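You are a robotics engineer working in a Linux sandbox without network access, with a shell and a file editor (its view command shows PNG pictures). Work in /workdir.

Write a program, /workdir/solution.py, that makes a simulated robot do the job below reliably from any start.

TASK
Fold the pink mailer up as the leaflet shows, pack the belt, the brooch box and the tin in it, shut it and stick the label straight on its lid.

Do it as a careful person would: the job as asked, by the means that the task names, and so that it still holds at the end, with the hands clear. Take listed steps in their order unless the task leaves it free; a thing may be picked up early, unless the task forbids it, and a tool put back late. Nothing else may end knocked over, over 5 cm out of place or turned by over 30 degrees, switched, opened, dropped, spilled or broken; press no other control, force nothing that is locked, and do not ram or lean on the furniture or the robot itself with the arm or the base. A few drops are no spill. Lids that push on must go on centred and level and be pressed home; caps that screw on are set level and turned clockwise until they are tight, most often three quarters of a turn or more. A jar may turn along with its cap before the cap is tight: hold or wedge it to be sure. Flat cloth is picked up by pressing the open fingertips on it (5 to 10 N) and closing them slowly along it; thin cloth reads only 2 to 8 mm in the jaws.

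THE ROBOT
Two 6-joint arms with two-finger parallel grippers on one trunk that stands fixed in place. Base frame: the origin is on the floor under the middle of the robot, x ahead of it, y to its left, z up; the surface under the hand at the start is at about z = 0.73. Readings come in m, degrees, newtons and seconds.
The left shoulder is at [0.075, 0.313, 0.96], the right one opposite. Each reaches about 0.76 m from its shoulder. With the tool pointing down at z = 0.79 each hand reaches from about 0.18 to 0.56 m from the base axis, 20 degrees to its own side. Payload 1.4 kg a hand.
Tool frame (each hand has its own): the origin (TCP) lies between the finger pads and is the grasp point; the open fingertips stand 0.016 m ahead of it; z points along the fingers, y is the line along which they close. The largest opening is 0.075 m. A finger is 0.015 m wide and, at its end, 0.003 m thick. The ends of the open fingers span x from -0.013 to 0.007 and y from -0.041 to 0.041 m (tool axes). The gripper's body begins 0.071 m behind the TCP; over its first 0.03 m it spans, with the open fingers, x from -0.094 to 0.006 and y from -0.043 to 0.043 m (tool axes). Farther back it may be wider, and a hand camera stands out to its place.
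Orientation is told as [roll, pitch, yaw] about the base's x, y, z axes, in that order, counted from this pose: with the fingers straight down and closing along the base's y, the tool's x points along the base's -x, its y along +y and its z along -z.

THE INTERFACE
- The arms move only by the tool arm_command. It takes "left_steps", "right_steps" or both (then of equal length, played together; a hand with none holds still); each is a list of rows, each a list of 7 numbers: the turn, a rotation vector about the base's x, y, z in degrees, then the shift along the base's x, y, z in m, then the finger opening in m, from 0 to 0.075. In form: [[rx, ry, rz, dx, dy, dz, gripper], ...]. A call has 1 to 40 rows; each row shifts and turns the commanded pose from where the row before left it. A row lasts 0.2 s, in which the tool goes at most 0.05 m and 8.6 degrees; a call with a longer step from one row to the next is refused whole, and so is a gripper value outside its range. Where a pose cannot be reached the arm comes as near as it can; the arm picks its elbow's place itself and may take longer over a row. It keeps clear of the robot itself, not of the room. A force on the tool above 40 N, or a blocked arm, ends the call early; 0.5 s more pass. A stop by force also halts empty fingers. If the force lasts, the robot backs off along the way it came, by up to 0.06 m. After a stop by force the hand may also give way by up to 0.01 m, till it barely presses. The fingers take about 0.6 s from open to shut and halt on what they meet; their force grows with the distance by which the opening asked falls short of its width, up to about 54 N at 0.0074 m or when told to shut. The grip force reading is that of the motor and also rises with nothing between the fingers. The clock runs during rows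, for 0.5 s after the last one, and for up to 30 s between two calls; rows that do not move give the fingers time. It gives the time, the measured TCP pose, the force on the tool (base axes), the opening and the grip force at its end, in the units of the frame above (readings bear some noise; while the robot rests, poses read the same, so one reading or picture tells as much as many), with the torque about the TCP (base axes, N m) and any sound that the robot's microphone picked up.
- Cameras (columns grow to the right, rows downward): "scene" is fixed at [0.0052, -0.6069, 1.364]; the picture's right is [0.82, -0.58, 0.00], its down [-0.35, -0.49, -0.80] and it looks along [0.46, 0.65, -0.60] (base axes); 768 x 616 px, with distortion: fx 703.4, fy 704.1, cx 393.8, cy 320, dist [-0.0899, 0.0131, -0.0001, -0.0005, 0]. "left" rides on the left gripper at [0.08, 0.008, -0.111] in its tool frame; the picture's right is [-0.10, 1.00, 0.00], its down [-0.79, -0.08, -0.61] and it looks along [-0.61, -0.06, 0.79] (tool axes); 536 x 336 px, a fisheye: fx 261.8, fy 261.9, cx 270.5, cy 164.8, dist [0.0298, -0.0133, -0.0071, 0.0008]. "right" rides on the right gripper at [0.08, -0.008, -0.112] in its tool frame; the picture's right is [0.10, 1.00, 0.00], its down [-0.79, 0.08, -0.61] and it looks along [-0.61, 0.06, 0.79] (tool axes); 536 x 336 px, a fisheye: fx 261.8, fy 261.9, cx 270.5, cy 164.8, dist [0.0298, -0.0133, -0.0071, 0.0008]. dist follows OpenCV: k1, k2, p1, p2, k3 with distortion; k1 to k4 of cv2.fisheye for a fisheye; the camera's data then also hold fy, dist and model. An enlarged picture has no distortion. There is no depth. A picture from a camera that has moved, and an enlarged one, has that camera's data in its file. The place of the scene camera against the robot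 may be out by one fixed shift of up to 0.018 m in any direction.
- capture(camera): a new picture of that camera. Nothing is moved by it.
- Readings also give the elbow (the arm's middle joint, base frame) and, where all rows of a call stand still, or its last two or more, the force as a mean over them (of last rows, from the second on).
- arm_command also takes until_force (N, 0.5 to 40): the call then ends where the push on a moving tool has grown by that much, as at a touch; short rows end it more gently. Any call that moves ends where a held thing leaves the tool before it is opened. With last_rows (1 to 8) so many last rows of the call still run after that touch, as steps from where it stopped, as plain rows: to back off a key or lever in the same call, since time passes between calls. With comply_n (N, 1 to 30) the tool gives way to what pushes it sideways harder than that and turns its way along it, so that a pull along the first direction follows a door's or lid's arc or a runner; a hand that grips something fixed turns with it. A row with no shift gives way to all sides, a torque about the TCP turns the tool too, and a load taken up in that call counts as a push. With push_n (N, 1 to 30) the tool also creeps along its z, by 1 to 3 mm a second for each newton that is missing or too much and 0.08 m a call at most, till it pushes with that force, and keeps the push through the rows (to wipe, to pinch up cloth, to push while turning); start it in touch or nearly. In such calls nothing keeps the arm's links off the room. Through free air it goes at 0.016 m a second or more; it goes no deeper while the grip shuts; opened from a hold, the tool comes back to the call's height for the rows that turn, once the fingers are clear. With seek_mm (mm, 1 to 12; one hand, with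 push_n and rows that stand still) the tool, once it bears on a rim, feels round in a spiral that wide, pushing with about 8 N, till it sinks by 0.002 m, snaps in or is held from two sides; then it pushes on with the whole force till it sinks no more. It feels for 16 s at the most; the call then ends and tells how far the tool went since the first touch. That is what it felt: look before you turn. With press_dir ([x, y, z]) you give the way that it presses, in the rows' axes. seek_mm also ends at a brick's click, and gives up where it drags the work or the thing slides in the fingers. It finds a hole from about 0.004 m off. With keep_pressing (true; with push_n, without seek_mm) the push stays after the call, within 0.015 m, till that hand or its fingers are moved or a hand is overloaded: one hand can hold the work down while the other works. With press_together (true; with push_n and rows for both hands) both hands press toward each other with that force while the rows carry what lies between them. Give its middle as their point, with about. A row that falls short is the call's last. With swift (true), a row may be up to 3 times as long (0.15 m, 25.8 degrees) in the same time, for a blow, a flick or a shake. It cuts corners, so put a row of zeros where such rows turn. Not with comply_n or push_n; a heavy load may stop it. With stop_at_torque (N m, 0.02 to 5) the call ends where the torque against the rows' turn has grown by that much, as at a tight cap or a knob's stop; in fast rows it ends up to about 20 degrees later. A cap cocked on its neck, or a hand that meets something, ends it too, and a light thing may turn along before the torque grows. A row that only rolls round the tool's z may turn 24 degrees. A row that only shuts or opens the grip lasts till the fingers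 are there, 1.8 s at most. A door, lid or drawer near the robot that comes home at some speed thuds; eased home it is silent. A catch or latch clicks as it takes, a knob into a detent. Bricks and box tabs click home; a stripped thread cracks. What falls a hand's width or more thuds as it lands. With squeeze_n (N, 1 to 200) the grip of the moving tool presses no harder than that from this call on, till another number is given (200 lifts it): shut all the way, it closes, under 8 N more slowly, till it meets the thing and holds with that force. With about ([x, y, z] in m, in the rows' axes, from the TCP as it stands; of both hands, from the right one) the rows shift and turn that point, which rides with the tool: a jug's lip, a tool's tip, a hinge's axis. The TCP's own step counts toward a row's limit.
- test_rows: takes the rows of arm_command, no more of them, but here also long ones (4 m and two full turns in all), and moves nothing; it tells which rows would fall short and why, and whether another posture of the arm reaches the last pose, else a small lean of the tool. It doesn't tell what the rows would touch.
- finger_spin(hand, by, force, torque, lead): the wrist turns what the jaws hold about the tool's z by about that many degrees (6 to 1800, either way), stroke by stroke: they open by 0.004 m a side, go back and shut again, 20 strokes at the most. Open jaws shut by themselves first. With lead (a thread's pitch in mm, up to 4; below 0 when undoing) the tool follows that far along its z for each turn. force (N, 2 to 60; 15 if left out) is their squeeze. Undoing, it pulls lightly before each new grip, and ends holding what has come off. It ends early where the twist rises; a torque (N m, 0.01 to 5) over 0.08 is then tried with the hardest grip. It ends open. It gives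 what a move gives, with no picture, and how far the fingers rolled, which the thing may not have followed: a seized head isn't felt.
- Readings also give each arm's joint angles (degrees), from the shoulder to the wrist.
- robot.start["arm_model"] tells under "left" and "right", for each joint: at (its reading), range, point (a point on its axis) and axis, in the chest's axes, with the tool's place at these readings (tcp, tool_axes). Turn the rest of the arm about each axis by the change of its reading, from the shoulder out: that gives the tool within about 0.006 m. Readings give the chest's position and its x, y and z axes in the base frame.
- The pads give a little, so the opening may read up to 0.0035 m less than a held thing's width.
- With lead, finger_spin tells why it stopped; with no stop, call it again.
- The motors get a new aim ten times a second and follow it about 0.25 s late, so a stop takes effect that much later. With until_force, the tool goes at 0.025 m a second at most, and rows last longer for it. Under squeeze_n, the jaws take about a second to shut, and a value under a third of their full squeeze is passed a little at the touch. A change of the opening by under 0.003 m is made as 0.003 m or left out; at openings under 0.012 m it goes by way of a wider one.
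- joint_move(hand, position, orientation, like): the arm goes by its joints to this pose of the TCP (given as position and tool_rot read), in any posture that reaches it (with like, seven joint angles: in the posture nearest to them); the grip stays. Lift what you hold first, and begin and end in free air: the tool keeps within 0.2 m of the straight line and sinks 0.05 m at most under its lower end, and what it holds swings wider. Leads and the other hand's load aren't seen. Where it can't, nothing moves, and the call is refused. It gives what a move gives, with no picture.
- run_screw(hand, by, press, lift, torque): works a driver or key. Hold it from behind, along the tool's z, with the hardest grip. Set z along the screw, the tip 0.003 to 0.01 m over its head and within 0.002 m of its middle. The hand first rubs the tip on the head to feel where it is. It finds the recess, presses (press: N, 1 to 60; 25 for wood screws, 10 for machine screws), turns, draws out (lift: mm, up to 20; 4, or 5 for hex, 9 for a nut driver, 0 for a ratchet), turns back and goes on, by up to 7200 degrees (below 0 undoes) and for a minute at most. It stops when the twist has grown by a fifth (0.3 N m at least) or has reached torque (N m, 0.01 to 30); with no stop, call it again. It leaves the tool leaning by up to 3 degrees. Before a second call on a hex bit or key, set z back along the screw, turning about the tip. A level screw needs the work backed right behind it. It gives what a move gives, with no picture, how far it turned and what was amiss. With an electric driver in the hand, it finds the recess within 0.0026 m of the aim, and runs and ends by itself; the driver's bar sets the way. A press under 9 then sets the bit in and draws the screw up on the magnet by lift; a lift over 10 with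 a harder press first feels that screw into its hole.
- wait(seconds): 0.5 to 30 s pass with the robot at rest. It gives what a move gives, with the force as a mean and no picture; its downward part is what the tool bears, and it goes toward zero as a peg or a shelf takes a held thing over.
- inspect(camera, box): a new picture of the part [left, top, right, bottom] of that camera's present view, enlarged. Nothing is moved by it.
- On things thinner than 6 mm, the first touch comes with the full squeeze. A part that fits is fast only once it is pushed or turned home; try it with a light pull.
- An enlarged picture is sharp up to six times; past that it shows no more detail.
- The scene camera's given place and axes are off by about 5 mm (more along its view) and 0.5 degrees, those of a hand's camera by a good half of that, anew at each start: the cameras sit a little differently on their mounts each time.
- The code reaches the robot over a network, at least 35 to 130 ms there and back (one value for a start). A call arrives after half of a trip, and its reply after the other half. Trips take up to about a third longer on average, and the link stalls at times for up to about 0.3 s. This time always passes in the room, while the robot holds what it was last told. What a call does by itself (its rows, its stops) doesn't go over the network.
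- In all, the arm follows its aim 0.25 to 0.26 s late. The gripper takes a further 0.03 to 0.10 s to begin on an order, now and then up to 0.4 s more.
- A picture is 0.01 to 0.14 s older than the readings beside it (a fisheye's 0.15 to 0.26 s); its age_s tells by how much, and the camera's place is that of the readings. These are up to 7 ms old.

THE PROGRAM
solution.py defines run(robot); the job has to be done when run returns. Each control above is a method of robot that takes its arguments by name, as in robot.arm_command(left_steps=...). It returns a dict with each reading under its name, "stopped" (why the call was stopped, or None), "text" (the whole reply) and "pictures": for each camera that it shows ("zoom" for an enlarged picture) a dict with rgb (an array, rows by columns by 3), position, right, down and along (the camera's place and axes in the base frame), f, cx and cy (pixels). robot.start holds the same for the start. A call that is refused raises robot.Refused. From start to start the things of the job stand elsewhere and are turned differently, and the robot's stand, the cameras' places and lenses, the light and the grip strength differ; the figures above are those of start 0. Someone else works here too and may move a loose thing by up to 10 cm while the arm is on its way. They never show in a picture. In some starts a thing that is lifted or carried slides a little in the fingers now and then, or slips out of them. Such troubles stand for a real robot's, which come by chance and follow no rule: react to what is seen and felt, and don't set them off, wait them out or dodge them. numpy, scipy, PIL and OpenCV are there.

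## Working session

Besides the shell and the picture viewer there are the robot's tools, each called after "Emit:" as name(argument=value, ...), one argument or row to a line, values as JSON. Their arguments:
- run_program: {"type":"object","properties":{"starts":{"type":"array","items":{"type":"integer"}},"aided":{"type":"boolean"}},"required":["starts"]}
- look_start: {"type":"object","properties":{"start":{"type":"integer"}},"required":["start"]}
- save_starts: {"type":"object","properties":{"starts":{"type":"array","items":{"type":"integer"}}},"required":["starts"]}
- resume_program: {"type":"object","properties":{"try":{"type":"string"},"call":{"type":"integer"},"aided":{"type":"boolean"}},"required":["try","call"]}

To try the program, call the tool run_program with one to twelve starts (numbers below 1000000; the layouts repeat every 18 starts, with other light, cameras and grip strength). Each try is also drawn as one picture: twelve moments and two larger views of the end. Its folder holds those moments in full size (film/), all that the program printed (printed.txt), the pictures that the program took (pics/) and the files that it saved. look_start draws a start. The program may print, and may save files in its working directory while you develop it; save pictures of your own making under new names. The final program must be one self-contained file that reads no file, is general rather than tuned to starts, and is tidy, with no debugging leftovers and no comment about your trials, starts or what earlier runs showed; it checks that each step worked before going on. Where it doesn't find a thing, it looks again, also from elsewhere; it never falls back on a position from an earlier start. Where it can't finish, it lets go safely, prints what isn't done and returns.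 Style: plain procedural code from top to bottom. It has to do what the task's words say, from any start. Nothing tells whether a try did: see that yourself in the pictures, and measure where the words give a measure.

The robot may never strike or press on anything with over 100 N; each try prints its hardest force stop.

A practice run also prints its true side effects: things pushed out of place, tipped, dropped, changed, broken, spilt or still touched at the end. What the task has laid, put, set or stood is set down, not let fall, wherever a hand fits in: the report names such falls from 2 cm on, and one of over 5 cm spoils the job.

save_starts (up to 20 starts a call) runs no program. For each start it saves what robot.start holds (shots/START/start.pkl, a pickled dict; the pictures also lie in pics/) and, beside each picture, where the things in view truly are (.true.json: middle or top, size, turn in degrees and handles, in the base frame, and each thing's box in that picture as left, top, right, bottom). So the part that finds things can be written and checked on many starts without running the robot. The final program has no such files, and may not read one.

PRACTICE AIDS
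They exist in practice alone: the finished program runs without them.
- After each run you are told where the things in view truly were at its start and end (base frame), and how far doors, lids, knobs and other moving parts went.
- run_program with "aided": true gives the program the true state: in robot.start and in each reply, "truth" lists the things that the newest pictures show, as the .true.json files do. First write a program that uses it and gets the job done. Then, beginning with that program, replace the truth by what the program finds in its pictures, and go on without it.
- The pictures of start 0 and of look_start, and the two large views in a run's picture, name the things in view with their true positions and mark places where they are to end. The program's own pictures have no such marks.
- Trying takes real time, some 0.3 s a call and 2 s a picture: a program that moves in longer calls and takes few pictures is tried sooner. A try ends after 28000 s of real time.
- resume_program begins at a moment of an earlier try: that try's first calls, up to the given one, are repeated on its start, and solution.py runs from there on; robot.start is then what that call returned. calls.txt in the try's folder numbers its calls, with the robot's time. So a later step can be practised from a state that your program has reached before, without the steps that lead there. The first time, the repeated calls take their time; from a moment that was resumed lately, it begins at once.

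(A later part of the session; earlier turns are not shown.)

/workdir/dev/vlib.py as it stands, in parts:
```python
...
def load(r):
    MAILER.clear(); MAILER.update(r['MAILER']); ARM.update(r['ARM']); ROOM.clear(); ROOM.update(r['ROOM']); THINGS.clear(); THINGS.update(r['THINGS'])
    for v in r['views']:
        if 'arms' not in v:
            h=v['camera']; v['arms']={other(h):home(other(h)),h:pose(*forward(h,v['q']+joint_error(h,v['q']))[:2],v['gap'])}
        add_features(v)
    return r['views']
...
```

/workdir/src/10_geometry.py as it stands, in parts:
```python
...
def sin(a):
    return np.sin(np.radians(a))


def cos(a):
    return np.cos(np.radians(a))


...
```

```bash
cd /workdir; cat > dev/lock.py <<'E'
# lock.py RUN START.. : the left lock, compactly
import pickle,sys,numpy as np,re
run=sys.argv[1]
for st in sys.argv[2:]:
    L=open(f'/workdir/runs/{run}_start{st}/log.txt').read().split('\n')
    a=[i for i,l in enumerate(L) if 'do_left_side' in l][0]; b=([i for i,l in enumerate(L) if 'do_right_side' in l]+[len(L)])[0]
    ev=[l for l in L[a:b] if re.match(r'\d+ (rolled|squeezed|lock 20|lock.*click|changed|pressed|TROUBLE|STOP|pinched)',l)]
    ev=ev[:([i for i,l in enumerate(ev) if 'TROUBLE' in l]+[99])[0]+1][:int(__import__('os').environ.get('N',9))]
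    f=open(f'/workdir/runs/{run}_start{st}/replies.pkl','rb'); A={}; T={}
    while True:
        try: n,k,kw,r=pickle.load(f)
        except EOFError: break
        T.update({t['name']:t for t in r.get('truth',[])})
        g=lambda k:T.get('pink mailer '+k)
        def ang(k,s):
            t=g(k); m=T['pink mailer']; y=np.radians(m['yaw']+90); ax=np.array(t['axis'])*np.sign(t['axis'][2])
            return 90-s*np.degrees(np.arcsin(ax[0]*np.cos(y)+ax[1]*np.sin(y)))
        if g('left front ear') and g('left back ear') and g('left wall top') and g('left inner wall'): A[n]=f"f{ang('left front ear',-1):.0f} b{ang('left back ear',1):.0f} {g('left wall top')['now']:.0f}/{g('left inner wall')['now']:.0f}"
    o=[]
    for l in ev:
        w=l.split(); z=re.search(r'is \[(.*?)\]',l)
        o.append(f"{w[1][:4]}{'*' if 'click' in l and w[1]!='TROUBLE' else ''}"+(f" {A.get(int(w[0]))} z{float(z[1].split()[2]):.0f}" if z and ' l aim' in l else f" {w[2]}" if w[1]=='pinched' else f" {A.get(int(w[0]))}" if z else ''))
    print(st,ev[0].split()[0],' | '.join(o))
E
python3 dev/lock.py 077 28 29 30 31 32 33 34 35 36 37 38 39
```

```text
28 1353 pinc 2.1 | roll f80 b92 6/-1 z28 | sque f80 b92 5/1 z12 | lock f80 b92 4/1 z5 | pinc 2.3 | chan f93 b78 2/2 | lock f92 b78 2/2 z5 | pres f92 b78 2/2 z5 | sque f93 b78 2/2 z19
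29 766 pinc 2.2 | roll f74 b91 51/97 z39 | STOP | sque f76 b91 56/124 z22 | lock f78 b91 46/120 z20 | pinc 2.5 | chan f92 b91 62/118 | lock f92 b91 62/117 z19 | pres f91 b81 69/103 z17
30 763 pinc 2.1 | roll f84 b92 21/15 z69 | sque f84 b92 36/15 z38 | lock f84 b92 40/12 z36 | pinc 2.5 | chan f92 b82 53/10 | lock f92 b82 54/10 z18 | STOP | pres f91 b81 35/5 z4
31 1109 pinc 2.1 | roll f81 b92 109/10 z64 | sque f83 b92 158/8 z14 | lock f83 b92 157/11 z14 | pinc 2.7 | chan f92 b81 156/15 | lock f92 b81 155/20 z13 | pres f92 b78 154/26 z11 | sque f92 b74 154/24 z18
32 783 pinc 2.2 | roll f81 b91 75/79 z34 | sque f81 b91 70/110 z18 | lock f82 b91 72/108 z18 | pinc 2.4 | chan f91 b91 73/107 | lock f91 b91 74/106 z18 | pres* f91 b88 81/98 z16
33 837 pinc 2.3 | roll f84 b90 89/62 z33 | sque f84 b88 74/106 z16 | lock* f87 b88 80/100 z15 | pres* f88 b88 86/93 z14
34 831 pinc 2.1 | roll f80 b92 77/28 z64 | sque f80 b92 93/7 z62 | STOP | lock f77 b92 152/28 z6 | pinc 2.6 | chan f92 b76 152/29 | lock f92 b75 152/28 z6 | pres f92 b72 154/26 z6
35 828 pinc 2.2 | roll f84 b92 37/118 z28 | sque f84 b92 56/123 z19 | lock f84 b92 60/119 z18 | pinc 2.2 | chan f92 b91 62/118 | lock f92 b91 63/117 z18 | pres f91 b84 69/100 z16 | sque f92 b83 68/112 z16
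36 790 pinc 2.2 | roll f80 b92 21/128 z35 | sque f81 b92 56/124 z20 | lock f81 b92 60/119 z20 | pinc 2.3 | chan f92 b91 61/118 | lock f92 b91 62/118 z20 | pres f91 b82 73/99 z17 | sque f91 b82 67/113 z18
37 786 pinc 2.2 | roll f83 b92 29/125 z28 | sque f83 b92 56/123 z20 | lock f83 b92 61/118 z19 | pinc 2.3 | chan f92 b91 62/118 | lock f92 b91 63/117 z19 | pres f91 b82 70/101 z17 | sque f91 b82 70/110 z19
38 865 pinc 2.1 | roll f83 b92 28/126 z30 | sque f84 b92 56/124 z22 | lock f84 b92 61/119 z21 | pinc 2.4 | chan f92 b91 61/118 | lock f92 b91 62/118 z20 | pres f92 b83 64/106 z19 | sque f91 b82 68/112 z19
39 819 pinc 2.2 | roll f83 b91 70/84 z31 | sque f83 b91 69/112 z18 | lock f83 b91 69/111 z16 | pinc 2.4 | chan f91 b88 69/111 | lock f91 b86 72/108 z17 | pres f91 b83 78/101 z15 | sque f91 b83 80/101 z18/workdir/dev/lock.py:17: RuntimeWarning: invalid value encountered in arcsin
  return 90-s*np.degrees(np.arcsin(ax[0]*np.cos(y)+ax[1]*np.sin(y)))
```

```bash
cd /workdir; wc -l src/*.py; cat src/75_fold.py
```

```text
   155 src/10_geometry.py
   203 src/20_motion.py
   358 src/30_model.py
   263 src/40_vision.py
   187 src/44_fit.py
    45 src/45_look.py
   145 src/47_things.py
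    89 src/50_start.py
   193 src/60_moves.py
   176 src/70_place.py
   381 src/75_fold.py
   329 src/80_pack.py
    88 src/99_run.py
  2612 total


# ---------------------------------------------------------------- the front and back walls

def pry_path(x, side):
    """One finger stands on the base, the other on the table just outside the wall's rim; they shut, and the hand rocks."""
    rim, outward = on_mailer(x, -114.7, 0), along_mailer(0, -1, 0)
    R = axes(-cos(2.3) * UP - sin(2.3) * outward, side * cross(outward, UP))
    heel = -int(np.sign(outward @ R[:, 1]))

    def at(lift=0.0, gap=75.0, down=0.0, lean=0.0, share=1.0, angle=0.0, **more):
        way = pose(rim - 71 * outward + (CARD + lift) * UP, turn(angle * cross(outward, UP)) @ R, gap,
                   -down * UP - lean * outward, heel)
        return dict(way, finger=heel * share, **more)

    return [at(25), at(5), at(down=16, share=0.3), at(0, 71, 16, 4, 0.3, shut=55),
            *(at(0, 71 - a / 12, 18 + a / 4, 4, 1, a, shut=55) for a in np.arange(0, 25, 4.0))]


def pry(hand, path):
    """Bend a flat panel up far enough for a finger to get under it."""
    enter(hand, path)
    move({hand: path[1]}, speed=8)
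    settle(hand)
    land(hand, path[2])
    move({hand: path[3]}, speed=2, rest=4, squeeze_n=12)
    move({hand: path[4:]}, spin=3)
    snap(hand); show(hand, f"pried {read_gap(hand):.1f}")  #dev
    way = shifted(path[-1], shut=75)
    ARM[hand]["way_out"] = []
    move({hand: [way, way, slack(way), slack(way, 8), shifted(path[0], 18 * UP)]}, speed=8, push=6, squeeze_n=200)


def front_pries():
    return [pry_path(x, side) for x in (35, -35) for side in (1, -1)]


def front_sweep(x, tilt, swing, side, start):
    """A finger's pad takes the front wall by its rim and carries it over."""
    R = slanted(tilt, 90 + swing, 90 * side)
    finger = int(np.sign(R[:, 1] @ along_mailer(0, -1, 0)))

    def at(angle, away=0.0, inward=0.0, onward=0.0):
        out, ahead = along_mailer(0, -cos(angle), sin(angle)), along_mailer(0, sin(angle), cos(angle))
        rim = on_mailer(x, -54, CARD / 2) + 60.7 * out - CARD / 2 * ahead
        beyond = along_mailer(0, sin(tilt), -cos(tilt)) if angle < 90 - tilt else -out
        depth = min(np.interp(angle, (9, 45), (9.5, 16)), ((rim - MAILER["place"])[2] - 2) / cos(tilt))
        return pose(rim + depth * beyond + along_mailer(0, -away, 0),
                    slanted(tilt + np.interp(angle, (90, 140), (0, 14)), 90 + swing, 90 * side),
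                    np.interp(angle, (60, 100), (75, 30)), onward * ahead - inward * out, finger)

    bite = np.interp(start, (20, 45), (5, 0))
    return [shifted(at(start, 12), 25 * UP), at(start, 12), at(start, 1), at(start, 0, bite),
            *(at(a, 0, np.interp(a, (20, 45), (4, 0)), 2.5) for a in (*np.arange(start + 6, 143, 8), 148))]


def front_sweeps(hand, start):
    s = SIDE[hand]
    return (front_sweep(s * x, tilt, s * swing, side, start) for tilt in (25, 20, 16) for x in (25, -25, 50, -50)
            for swing in (0, 15) for side in (1, -1))


def raise_front_wall():
    """One hand pries the wall up and then carries it over, while the other one holds the base."""
    start, hands = float(fold("front wall")), HANDS[::-1]
    options = [[work(hand, front_pries())] * (start < 5)
               + [work(hand, front_sweeps(hand, max(start, 9)), presses(other(hand), (0, 30), 18))] for hand in hands]
    supported, toll = ([(-35, -127, 0), (35, -127, 0)], 150) if start < 5 else (BASE_CORNERS, 900)
    place, yaw, number = find_place(options, supported, toll)
    hand = hands[number]
    if not is_here(place, yaw):
        drag(place, yaw)
    elif start < 5:
        pry(hand, roomiest(hand, front_pries()))
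        MAILER["folds"]["front wall"] = 9.0
    else:
        sweep_front_wall(hand, best_path(options[number][-1]))


def sweep_front_wall(hand, path):
    x = in_mailer(path[0]["p"])[0]
    enter(hand, path)
    hold(other(hand), [(x, 30), (0.5 * x, 30), (-0.3 * x, 30)], path[::3] + path[-1:], [{"front wall": a} for a in (90, 120, 142)], 18, (0,))
    move({hand: path[1]}, speed=5)
    settle(hand)
    move({hand: path[2:4]}, speed=3, push=2)
    snap(hand); show(hand, "touch", path[0]["finger"])  #dev
    follow(hand, path[4:], on_mailer(0, -54, CARD / 2), along_mailer(-1, 0, 0), 4)
    pause(5)
    closeup(); show(hand, "swept", path[0]["finger"])  #dev
    back = [way for way in path[::-1] if in_mailer(contact(way))[1] > -75]
    release(hand, back + [shifted(back[-1], 45 * UP)])
    MAILER["folds"]["front wall"] = 82.0


def back_sweep(s, pitches, swings, last_reach, start):
    """The shut fingers slide flat under the lid's far end and carry the lid, and with it the back wall, over."""
    def at(angle, x, force=0.7):
        r = np.interp(angle, (0, 30, 120, 138), (186, 188, 178, last_reach))
        pitch, swing = (np.interp(angle, (50, 130), values) for values in (pitches, swings))
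        return pose(on_mailer(s * x, 54 + r * cos(angle), max(6, r * sin(angle))),
                    tool((-s * cos(pitch) * cos(swing), cos(pitch) * sin(swing), -sin(pitch)), (-s * sin(swing), -cos(swing), 0)),
                    0, force * along_mailer(0, -sin(angle), cos(angle)))

    begin = max(0, start - 14)
    angles = [a for a in (*range(10, 131, 10), 138) if a > begin]
    return [shifted(at(begin, 95, 0), 30 * UP if start < 20 else along_mailer(50 * s, 0, 0)), at(begin, 95, 0), at(begin, 54, 0),
            *(at(a, np.interp(a, (0, 30), (54, 45))) for a in angles), at(142, 45, 2), at(146, 45, 3)]


def back_sweeps(hand, start):
    return (back_sweep(SIDE[hand], (pitch, last[0]), (swing, last[1]), reach, start) for reach in (85, 105)
            for pitch in (30, 26, 34) for swing in (15, 25, 35, 45) for last in ((55, 0), (50, 15), (65, 15)))


def back_work(hand, start):
    return work(hand, back_sweeps(hand, start), presses(other(hand), (-160 * SIDE[hand], 0), 16))


def tip_up(hand, angle, path):
    """The other hand, which has pinched a wall, tips the mailer up on this hand's side while this one goes along a path."""
    s, holder = SIDE[hand], other(hand)
    grip, tip, pivot = slack(ARM[holder]["aim"]), turn(angle * along_mailer(0, -s, 0)), on_mailer(-s * 88, 0, 0)
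    move({holder: [grip, dict(grip, p=pivot + tip @ (grip["p"] - pivot), R=tip @ grip["R"])]}, spin=2.5)
    closeup(); show(holder, "rocked")  #dev
    move({hand: path}, speed=8, rest=0)


def raise_back_wall():
    """One hand tips the blank by its front wall; the other one gets under the lid and carries the back wall over by it."""
    start = fold("back wall") + 0.6 * fold("lid")
    flat = bool(start < 15)
    options = [front_holds([other(hand)]) * flat + [back_work(hand, start)] for hand in HANDS]
    place, yaw, number = find_place(options, BASE_CORNERS, 20 if flat else 900)
    hand = HANDS[number]
    if flat or not is_here(place, yaw):
        able = hands_for_front()
        if not able:
            return drag(place, yaw)
        if hold_front([other(hand)] if other(hand) in able else able, place, yaw) == hand or not flat:
            return
    sweep_back_wall(hand, best_path(back_work(hand, start)), start < 30)


def sweep_back_wall(hand, path, unbroken):
    """The lid's weight and the crease's spring are too much for a hold on a side flap, until the crease has been broken."""
    holder, s = other(hand), SIDE[other(hand)]
    angles = np.array([angle_of(*(in_mailer(way["p"])[1:] - (54, 0))) for way in path])
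    enter(hand, path)
    if unbroken:
        first, grip = [way for way, angle in zip(path, angles) if angle < 95], ARM[holder]["aim"]
        move({hand: path[1]}, speed=6)
        settle(hand)
        if ARM[holder]["way_out"]:
            tip_up(hand, 12, path[2])
            move({holder: grip}, spin=2)
            release(holder)
        hold(holder, [(0, -10), (30 * s, -10)], first[::3] + first[-1:], [{"back wall": a, "lid": 6} for a in (70, 86)], 16)
        move({hand: path[2]}, speed=4, rest=0)
        move({hand: first[3:]}, speed=10)
        closeup(); show(hand, "first")  #dev
        move({hand: [slack(way) for way in first[:4:-1]]}, speed=12)
        release(holder)
        MAILER["folds"]["back wall"] = 45.0
    rest = path[6:] if unbroken else path[1:]
    hold(holder, [(s * x, y) for x, y in ((170, 0), (150, 0), (160, -15), (185, -10))], rest[::3] + rest[-1:],
         [{"back wall": a} for a in (70, 90, 110, 125, 140, 150)], 16, (60, 45))
    move({hand: rest}, speed=10)
    pause(5)
    closeup(); show(hand, "swept")  #dev
    back = [way for way, angle in zip(path[2:], angles[2:]) if angle > 62][::-1]
    release(hand, back + [shifted(back[-1], along_mailer(-70 * s, 0, 20))])
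    MAILER["folds"].update({"back wall": 80.0, "lid": 0.0})


# ---------------------------------------------------------------- the ears and the sides

def ear_approaches(hand):
    """Roughly how a hand comes to its ears."""
    s = SIDE[hand]
    for tilt in (45, 34):
        back, front = slanted(tilt, 90 + 120 * s, 105 * s), slanted(34, 90 + 60 * s, 120 * s)
        yield [pose(on_mailer(s * x, y, z), R) for x, y, z, R in ((151, 76, 28, back), (125, 74, 10, back), (125, -72, 12, front))]


def roll_works(hand):
    """Rolling a side and locking it, beside the other hand that holds the mailer."""
    holding = on_back_ear(91, CARD, force=-10 * UP) if hand == "left" else astride("left", 16, 10)
    return [work(hand, [[astride(hand, 18)] * 3], [holding]), work(hand, roll_paths(hand))]


def ear_is_in(name):
    return fold(name) > 78


def ears(hand):
    return [f"{hand} {end} ear" for end in ("front", "back")]


def ears_are_in(hand):
    return all(map(ear_is_in, ears(hand)))


def fold_ears(hand):
    """A hand folds the ears on its own side, while the other one holds the front wall."""
    works = front_holds() + [work(hand, ear_approaches(hand))] + (roll_works(hand) if hand == "left" else [])
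    if hold_front(HANDS if hands_for_front() == [hand] else [other(hand)], *find_place([works])[:2]) == hand:
        return
    bear(other(hand), 10)
    look("back wall")
    for name, y in zip(ears(hand), (-64, 64)):
        if not ear_is_in(name):
            fold_flap(hand, name, (85 * SIDE[hand], y), 160, (1.6, 1.0), 40)


def on_back_ear(wall, gap, **more):
    point = vec(84, 54, CARD / 2) + 28 * vec(0, cos(wall), sin(wall)) + 21 * vec(0, -sin(wall), cos(wall))
    return dict(pose(on_mailer(*point), slanted(wall - 46, 90), gap), **more)


def back_ear_path(wall, gap):
    way = on_back_ear(wall, gap)
    return [shifted(way, 45 * UP - 20 * way["R"][:, 2]), way]


def set_back_upright():
    """The right hand, which has pinched its back ear, rights the back wall by it."""
    move({"right": [on_back_ear(angle, CARD, shut=0) for angle in np.linspace(fold("back wall"), 91, 4)]}, spin=3, rest=0)
    ARM["right"]["way_out"] = back_ear_path(91, 30)[::-1]
    MAILER["folds"]["back wall"] = 91.0


def side_panels(hand):
    return [f"{hand} {part}" for part in ("outer wall", "wall top", "inner wall")]


def side_is_locked(hand):
    outer, top, inner = map(fold, side_panels(hand))
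    return outer > 82 and outer + top + inner > 255


def astride(hand, z, force=0.0, x=84.5, gap=10.0, **more):
    """The fingers on both faces of a side wall, and the palm's edge over its top. An open hand leans away from the other."""
    R = turn(along_mailer(0, SIDE[hand] * (gap - 10) / 6, 0)) @ slanted(48, 90)
    return dict(pose(on_mailer(SIDE[hand] * x, 32, z), R, gap, -force * UP), **more)


def roll_path(hand, forward_tilt, inward_tilt):
    """The outer finger lifts the side flap; the inner one rolls its end over and down."""
    s = SIDE[hand]
    crease = vec(88 * s, 0, CARD / 2)

    def ray(angle):
        return vec(s * cos(angle), 0, sin(angle))

    def way(point, push, angle, force, gap=0.0):
        R = (turn(np.interp(angle, (20, 135, 195, 240), (inward_tilt, 23, 20, 3)) * along_mailer(0, s, 0))
             @ slanted(np.interp(angle, (90, 220), (forward_tilt, 48)), 90))
        point = point - push * (CARD / 2 + np.abs(along_mailer(*push) @ R) @ (4.5, 1.5, 0))
        return pose(on_mailer(*point), R, gap, force * along_mailer(*push), s)

    def lift(angle, r, force=0.8):
        return way(crease + r * ray(angle), ray(angle + 90), angle, force)

    def roll(bend):
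        point = crease + 61.5 * UP + 7 * ray(90 + bend / 2) + 38 * ray(90 + bend) + np.interp(bend, (0, 120), (0, 28)) * Y_AXIS
        gap = (94 + np.interp(bend, (90, 140), (12, 0)) - s * point[0]) * np.interp(bend, (15, 60), (0, 1))
        return way(point, ray(180 + bend), 90 + bend, 1.5, min(gap, 75))

    return [shifted(lift(14, 158, 0), 15 * UP), lift(14, 148, 0), lift(14, 116, 0),
            *(lift(a, np.interp(a, (20, 90), (116, 107))) for a in (22, 32, 43, 54, 66, 78, 90)),
            *(roll(bend) for bend in range(15, 136, 15)), astride(hand, 22, 0, 79, 28)]


def roll_paths(hand):
    return (roll_path(hand, a, b) for a in (35, 25, 45, 15) for b in (30, 20, 40))


def roll_side(hand):
    """The holding hand tips the mailer so that a finger gets under the side flap, which is then rolled over the ears."""
    holder = other(hand)
    path = roomiest(hand, roll_paths(hand), [folded({"lid": 0}, side_panels(hand))])
    grip = ARM[holder]["aim"]
    enter(hand, path)
    tip_up(hand, 13, path[1:3])
    move({holder: [slack(grip), grip], hand: path[3]}, spin=2)
    move({hand: path[4:16]}, speed=7, rest=0)
    STATE["heard"] = ""
    ARM[hand]["way_out"] = [astride(hand, z, 0, 80, 30) for z in (10, 20, 45, 80)]
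    move({hand: path[16:]}, speed=5, squeeze_n=6)
    MAILER["folds"].update(zip(side_panels(hand), (90.0, 70.0, 100.0)))
    closeup(); show(hand, f"rolled {read_gap(hand):.1f}", SIDE[hand])  #dev


def has_clicked():
    return "click" in STATE["heard"]


def press_side(hand, weight):
    """Press on the wall's top, while the fingers squeeze so lightly that the inner wall can slide."""
    for force in (weight, 12, 20):
        if not has_clicked():
            move({hand: astride(hand, 11 if force > 9 else 17, force, shut=0)}, speed=3, push=3, rest=3, squeeze_n=9)
            show(hand, f"lock {force} {read_gap(hand):.1f} {STATE['heard']}")  #dev


def change_walls(weight, to_front):
    """The ear of a wall that leans props up the side's top. The left hand clamps the ears while the right one rights that wall."""
    move({"left": astride("left", 17, weight, shut=0)}, speed=3, rest=3, squeeze_n=200)
    release("right")
    MAILER["folds"]["front wall" if to_front else "back wall"] = 82.0
    pinch("right", roomiest("right", (path[:2] for path in front_pinches("right", MAILER["place"], MAILER["yaw"], 82)), [])
          if to_front else back_ear_path(82, 34))
    move({"left": ARM["left"]["aim"]}, rest=3, squeeze_n=12)
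    if to_front:
        set_front_upright("right", 94)
    else:
        set_back_upright()
    bear("right", 10)
    closeup(); show("right", "changed")  #dev


def lock_side(hand):
    """Squeeze the double wall shut, low down, and press on its top till the tabs click into their slots."""
    for attempt in range(4):
        for weight in (0, 3, 6, 9):
            move({hand: astride(hand, 16, weight, 79, 28)}, speed=4)
            if in_mailer(true_pose(hand)[0])[2] < 18.5:
                break
        move({hand: astride(hand, 17, weight, shut=0)}, speed=3, rest=4, squeeze_n=200)
        show(hand, f"squeezed {weight} {read_gap(hand):.1f} {STATE['heard']}")  #dev
        if read_gap(hand) < 11:
            press_side(hand, weight)
            if hand == "left" and not has_clicked():
                change_walls(weight, attempt % 2 == 0)
                press_side(hand, weight)
        move({hand: [astride(hand, 16, 0, 83, 18), astride(hand, 11, 20, 83, 18)]}, speed=3, rest=2, squeeze_n=200)
        closeup(); show(hand, f"pressed {STATE['heard']}")  #dev
        move({hand: astride(hand, 16, 0, 83, 18)}, speed=3, rest=0)
        if has_clicked():
            STATE["locked"] = STATE["locked"] + [*ears(hand), hand + " inner wall"]
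            MAILER["folds"].update(dict.fromkeys(side_panels(hand) + ears(hand) + ["front wall", "back wall"], 90.0))
            return
    raise Failed(f"the {hand} side's tabs did not click")


def fold_left_side():
    if not ears_are_in("left"):
        return fold_ears("left")
    place, yaw, _ = find_place([front_holds(["right"]) + roll_works("left")], toll=400)
    if not is_here(place, yaw):
        return hold_front(HANDS, place, yaw)
    pinch("right", back_ear_path(fold("back wall"), 34))
    set_back_upright()
    bear("right", 10)
    look(*ears("left"))
    roll_side("left")
    lock_side("left")


def hold_left_side():
    way = astride("left", 16, gap=30)
    enter("left", [shifted(way, 64 * UP), way])
    settle("left")
    move({"left": way}, speed=10)
    move({"left": astride("left", 16, shut=0)}, rest=3, squeeze_n=200)
    if not 6 < read_gap("left") < 13:
        raise Failed("the left hand did not get hold of its side wall")
    ARM["left"]["holding"] = True


def fold_right_side():
    hold_left_side()
    slide("left", *find_place([roll_works("right")])[:2])
    bear("left", 10)
    look()
    roll_side("right")
    lock_side("right")
    release("right")
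    go_home("right")
    slide("left", *find_place([closing_works()], toll=20)[:2])
```

```bash
cd /workdir; cat src/99_run.py; cat src/20_motion.py
```

```text
# ---------------------------------------------------------------- the job

def repeat(step, is_done, panels, tries):
    """Work at a step, look at what came of it, and go on till it is done."""
    STATE.update(drags=0, caution=0)
    for _ in range(tries):
        if is_done():
            return
        try:
            step()
        except Failed as trouble:
            print("Trouble:", trouble)
            note("TROUBLE", trouble)  #dev
        withdraw()
        look(*panels)
    if not is_done():
        raise Failed("it did not work in several tries")


def get_ready():
    calibrate()
    survey()


def do_front_wall():
    repeat(raise_front_wall, lambda: fold("front wall") > 72, ["front wall"], 7)


def do_back_wall():
    repeat(raise_back_wall, lambda: fold("back wall") > 70, ["front wall", "back wall", "lid"], 7)


def do_right_ears():
    repeat(lambda: fold_ears("right"), lambda: ears_are_in("right"), ["front wall", "back wall", *ears("right")], 4)


def do_left_ears():
    repeat(lambda: fold_ears("left"), lambda: ears_are_in("left"), ["front wall", "back wall", *ears("left")], 4)


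def do_left_side():
    repeat(fold_left_side, lambda: side_is_locked("left"), ["back wall", "left back ear", *side_panels("left")], 4)


def do_right_side():
    repeat(fold_right_side, lambda: side_is_locked("right"), side_panels("right"), 3)


def do_packing():
    for name in GOODS:
        for attempt in range(7):
            here, inside = THINGS[name]["foot"], on_mailer(0, 0, CARD)
            look_for(name, "left", [here, inside, (here + inside) / 2, THINGS["tray"]["foot"], here + (60, 90, 0), here - (60, 90, 0)])
            if is_packed(name):
                break
            if attempt == 6:
                raise Failed(f"the {name} is not in the mailer")
            try:
                pack(name)
            except Failed as trouble:
                print("Trouble:", trouble)
                note("TROUBLE", trouble)  #dev
                release("left")
            STATE["at work on"] = ()
    withdraw()
    look("lid")


def do_left_flaps():
    repeat(fold_tuck_and_left_wing, lambda: tuck_is_folded() and wing_is_folded("left"), ["lid", "tuck", "left lid wing"], 4)


def do_right_wing():
    repeat(fold_right_wing, lambda: wing_is_folded("right"), ["lid", "tuck", "right lid wing"], 3)


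def do_lid():
    repeat(shut_lid, lid_is_shut, ["lid", "tuck"], 2)


def do_label():
    repeat(stick_label, label_is_on, [], 4)


STEPS = [get_ready, do_front_wall, do_back_wall, do_right_ears, do_left_ears, do_left_side, do_right_side, do_packing,
         do_left_flaps, do_right_wing, do_lid, do_label]


# ---------------------------------------------------------------- moving the arms
# Paths are planned for the true fingertips. The commands differ from them by the calibrated
# errors of the joints, by what the soft joints need to push with a given force, and by their friction.

ARM = {}
# Rows: the joints' offsets, their sag for each N m, and the shift and turn of the camera on its mount.
USUAL_ERRORS = np.array([[0] * 6, [0, 0.06, 0.07, 0.45, 0.4, 0], [0] * 6], float)
ERROR_SPREAD = np.array([[2] * 6, [0, 0.03, 0.05, 0.2, 0.2, 0], [3, 3, 3, 0.3, 0.3, 0.3]])
FLEX = vec(0.06, 0.06, 0.07, 0.45, 0.4, 0.4)             # degrees a N m by which the links give, unseen by the motors
FRICTION = vec(0.2, 0.45, 0.4, 0.35, 0.25, 0.25)       # degrees by which a joint trails its command
# By how much a command may lead each joint, the fingertips, and these beyond 4 mm a newton, before the arm counts as blocked.
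MOST_LAG = vec(7.5, 7.5, 7.5, 11, 11, 11, 112, 38)


def start_arms(robot):
    STATE.update({"robot": robot, "reply": robot.start, "heard": "", "at work on": (), "drags": 0, "caution": 0, "locked": []})
    for hand in HANDS:
        ARM[hand] = dict(zip(("offset", "sag", "mount"), USUAL_ERRORS), way_out=[])
        (p, R), (eye, camera_axes) = read_pose(hand), given_pose(robot.start["pictures"][hand])
        ARM[hand]["camera"] = (R.T @ (eye - p), R.T @ camera_axes)
        restart_arm(hand, 1000 * robot.start[hand + "_finger_gap"])


def pose(p, R, gap=0.0, force=(0, 0, 0), finger=0):
    """A waypoint. With finger +1 or -1, p is the end of that finger's pad instead of the middle."""
    return dict(p=np.asarray(p, float) - finger * gap / 2 * R[..., 1], R=R, gap=float(gap),
                force=np.asarray(force, float), torque=np.zeros(3), finger=finger)


def contact(way):
    return way["p"] + np.asarray(way["finger"] * way["gap"] / 2)[..., None] * way["R"][..., 1]


def read_pose(hand):
    reply = STATE["reply"]
    R = Rotation.from_euler("xyz", reply[hand + "_tool_rot"], degrees=True).as_matrix() @ TOOL_DOWN
    return 1000 * vec(*reply[hand + "_position"]) + TIP * R[:, 2], R


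def given_pose(picture):
    """The place and axes of a camera as its picture tells them."""
    u, _, v = np.linalg.svd(np.array([picture["right"], picture["down"], picture["along"]]).T)
    return 1000 * np.array(picture["position"]), u @ v


def read_joints(hand):
    return inverse(hand, *read_pose(hand))[0]


def joint_error(hand, q, load=0.0):
    """By how much the joints truly stand off their readings, while they push with these torques."""
    return ARM[hand]["offset"] + ARM[hand]["sag"] * gravity_torque(hand, q) - FLEX * load


def true_pose(hand):
    q = read_joints(hand)
    return forward(hand, q + joint_error(hand, q, ARM[hand]["load"]))[:2]


def read_gap(hand):
    return 1000 * STATE["reply"][hand + "_finger_gap"]


def restart_arm(hand, gap, load=0.0):
    """After a stop the arm is commanded to about where it reads, or read while it still bore a load."""
    q = read_joints(hand)
    ARM[hand].update(command=forward(hand, q + FLEX * load)[:2], q=q, drift=np.zeros(6), trim=np.zeros(6), load=0.0, exact=False)
    ARM[hand]["aim"] = pose(*true_pose(hand), min(gap, 75))


def between(a, b, t):
    w = {k: a[k] + t * (b[k] - a[k]) for k in ("p", "gap", "force", "torque", "finger")}
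    return {**b, **w, "R": turn(t * rotvec(b["R"] @ a["R"].T)) @ a["R"]}


def push_torque(hand, q, way):
    """The joints' torques for a waypoint's force; less if the arm would lag so far as to count as blocked."""
    wrench = np.concatenate([np.degrees(way["force"]) / 1000, way["torque"]], -1)
    slopes = jacobian(hand, q, contact(way))
    torque = (wrench[..., None] * slopes).sum(-2)
    lag = torque / STIFFNESS
    tip_lag = np.linalg.norm(slopes[..., :3, :] @ lag[..., None], axis=-2)
    lags = np.concatenate([np.abs(lag), tip_lag, tip_lag - 4 * np.sqrt(dot(way["force"], way["force"]))], -1)
    return torque / np.maximum(1, (lags / MOST_LAG).max(-1, keepdims=True))


def as_commanded(hand, way):
    """The pose that the robot is told for a waypoint, which is the one that its own guard looks at."""
    q = inverse(hand, way["p"], way["R"])[0]
    torque = push_torque(hand, q, way)
    p, R = forward(hand, q - joint_error(hand, q, torque) + torque / STIFFNESS)[:2]
    return {**way, "p": p, "R": R}


def row_to(hand, way):
    """The row of arm_command that takes a hand to a waypoint close by."""
    arm = ARM[hand]
    q, margin = inverse(hand, way["p"], way["R"])
    if margin < 0:
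        raise Failed(f"a place is out of the {hand} arm's reach")
    torque = push_torque(hand, q, way)
    q = q - joint_error(hand, q, torque)
    arm["drift"] = np.clip(arm["drift"] + (q - arm["q"]) / 0.25, -1, 1)
    arm["trim"] = arm["trim"] * np.exp(-np.abs(q - arm["q"]) / 3)
    p, R = forward(hand, q + torque / STIFFNESS + FRICTION * arm["drift"] + arm["trim"])[:2]
    p0, R0 = arm["command"]
    shift = (p - TIP * R[:, 2]) - (p0 - TIP * R0[:, 2])
    arm.update(command=(p, R), aim=way, q=q, load=torque)
    return [*rotvec(R @ R0.T), *(shift / 1000), float(np.clip(way.get("shut", way["gap"]), 0, 75)) / 1000]


def play(ways, **options):
    """Play as many waypoints, a row each, as fit in one call. Gives how many were passed, and any reason to stop."""
    before = {hand: dict(ARM[hand]) for hand in ways[0]}
    steps, numbers = {hand + "_steps": [] for hand in before}, []
    try:
        for number, way in enumerate(ways):
            if len(numbers) > 35:
                break
            rows = [row_to(hand, way[hand]) for hand in before]
            count = int(max(max(np.linalg.norm(r[:3]) / 8.4, np.linalg.norm(r[3:6]) / 0.048) for r in rows)) + 1
            numbers += [number] * count
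            for step, r in zip(steps.values(), rows):
                step += [[float(v) / count for v in r[:6]] + [r[6]]] * count
        verdict = STATE["robot"].test_rows(**steps)["text"]
        if "fall short" in verdict:
            STATE["caution"] += 7
            raise Failed("the arms cannot make a move: " + verdict)
    except Failed:
        ARM.update(before)
        raise
    STATE["reply"] = STATE["robot"].arm_command(**steps, **options)
    STATE["heard"] += STATE["reply"].get("heard") or ""
    stop = STATE["reply"]["stopped"]
    row = re.search(r"row (\d+)", stop or "")
    return numbers[int(row[1]) - 1] if row else numbers[-1] + 1, stop


def spaced(paths, speed, spin, push):
    """The hands' waypoints for each row, at so many mm, degrees and newtons a row."""
    paths = {hand: [ARM[hand]["aim"]] + (path if isinstance(path, list) else [path]) for hand, path in paths.items()}
    longest = max(map(len, paths.values()))
    paths = {hand: path + path[-1:] * (longest - len(path)) for hand, path in paths.items()}
    ways = []
    for i in range(1, longest):
        count = max(max(np.linalg.norm(path[i]["p"] - path[i - 1]["p"]) / speed,
                        np.linalg.norm(rotvec(path[i]["R"] @ path[i - 1]["R"].T)) / spin,
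                        np.linalg.norm(path[i]["force"] - path[i - 1]["force"]) / push,
                        abs(path[i]["gap"] - path[i - 1]["gap"]) / 25) for path in paths.values())
        count = max(1, int(np.ceil(count - 1e-6)))
        ways += [{hand: between(path[i - 1], path[i], (k + 1) / count) for hand, path in paths.items()}
                 for k in range(count)]
    return ways


def move(paths, speed=20.0, spin=6.0, push=4.0, rest=1, patience=2, **options):
    """Lead one hand or both through waypoints. A stop slackens both arms; they go on gently, so many times."""
    ways = spaced(paths, speed, spin, push)
    ways += ways[-1:] * rest
    while ways:
        passed, stop = play(ways, **options)
        ways = ways[passed:]
        if stop:
            note("STOP", stop[:70])  #dev
            aims = {hand: ARM[hand]["aim"] for hand in HANDS}
            for hand, aim in aims.items():
                restart_arm(hand, aim["gap"], ARM[hand]["load"] * (hand not in stop))
                ARM[hand]["aim"]["shut"] = aim.get("shut", aim["gap"])
            patience -= 1
            if patience < 0:
                raise Failed("an arm was stopped: " + stop)
            ways = [{**aims, **way} for way in ways]
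            ways = spaced(ways[0] if ways else aims, 3, 2, 1.5) + ways[1:]


def jump(hand, way):
    """Go by the joints to a pose in free air; this also tells the robot the exact command."""
    q = inverse(hand, way["p"], way["R"])[0]
    q = q - joint_error(hand, q)
    p, R = forward(hand, q)[:2]
    STATE["reply"] = STATE["robot"].joint_move(
        hand=hand, position=[float(v) for v in (p - TIP * R[:, 2]) / 1000],
        orientation=[float(v) for v in Rotation.from_matrix(R @ TOOL_DOWN).as_euler("xyz", degrees=True)],
        like=[float(v) for v in np.insert(q, 2, 0)])
    ARM[hand].update(command=(p, R), aim=dict(way, gap=ARM[hand]["aim"]["gap"]), q=q, drift=np.zeros(6), trim=np.zeros(6),
                     exact=True)


def settle(hand, tolerance=1.0):
    """In free air, nudge the joints until the fingertips are where they are meant to be."""
    for _ in range(4):
        arm = ARM[hand]
        lag = arm["q"] - read_joints(hand)
        slope = jacobian(hand, arm["q"])[:3]
        if np.linalg.norm(slope @ lag) < tolerance:
            break
        large = np.linalg.norm(slope * lag, axis=0) > tolerance / 2
        arm["trim"] = arm["trim"] + np.where(large & (lag * arm["drift"] > 0), lag, 0)
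        arm["drift"] = np.where(large, np.sign(lag), arm["drift"])
        move({hand: arm["aim"]}, rest=0)
    note("settle", hand, _, jacobian(hand, arm["q"])[:3] @ (arm["q"] - read_joints(hand)))  #dev
```

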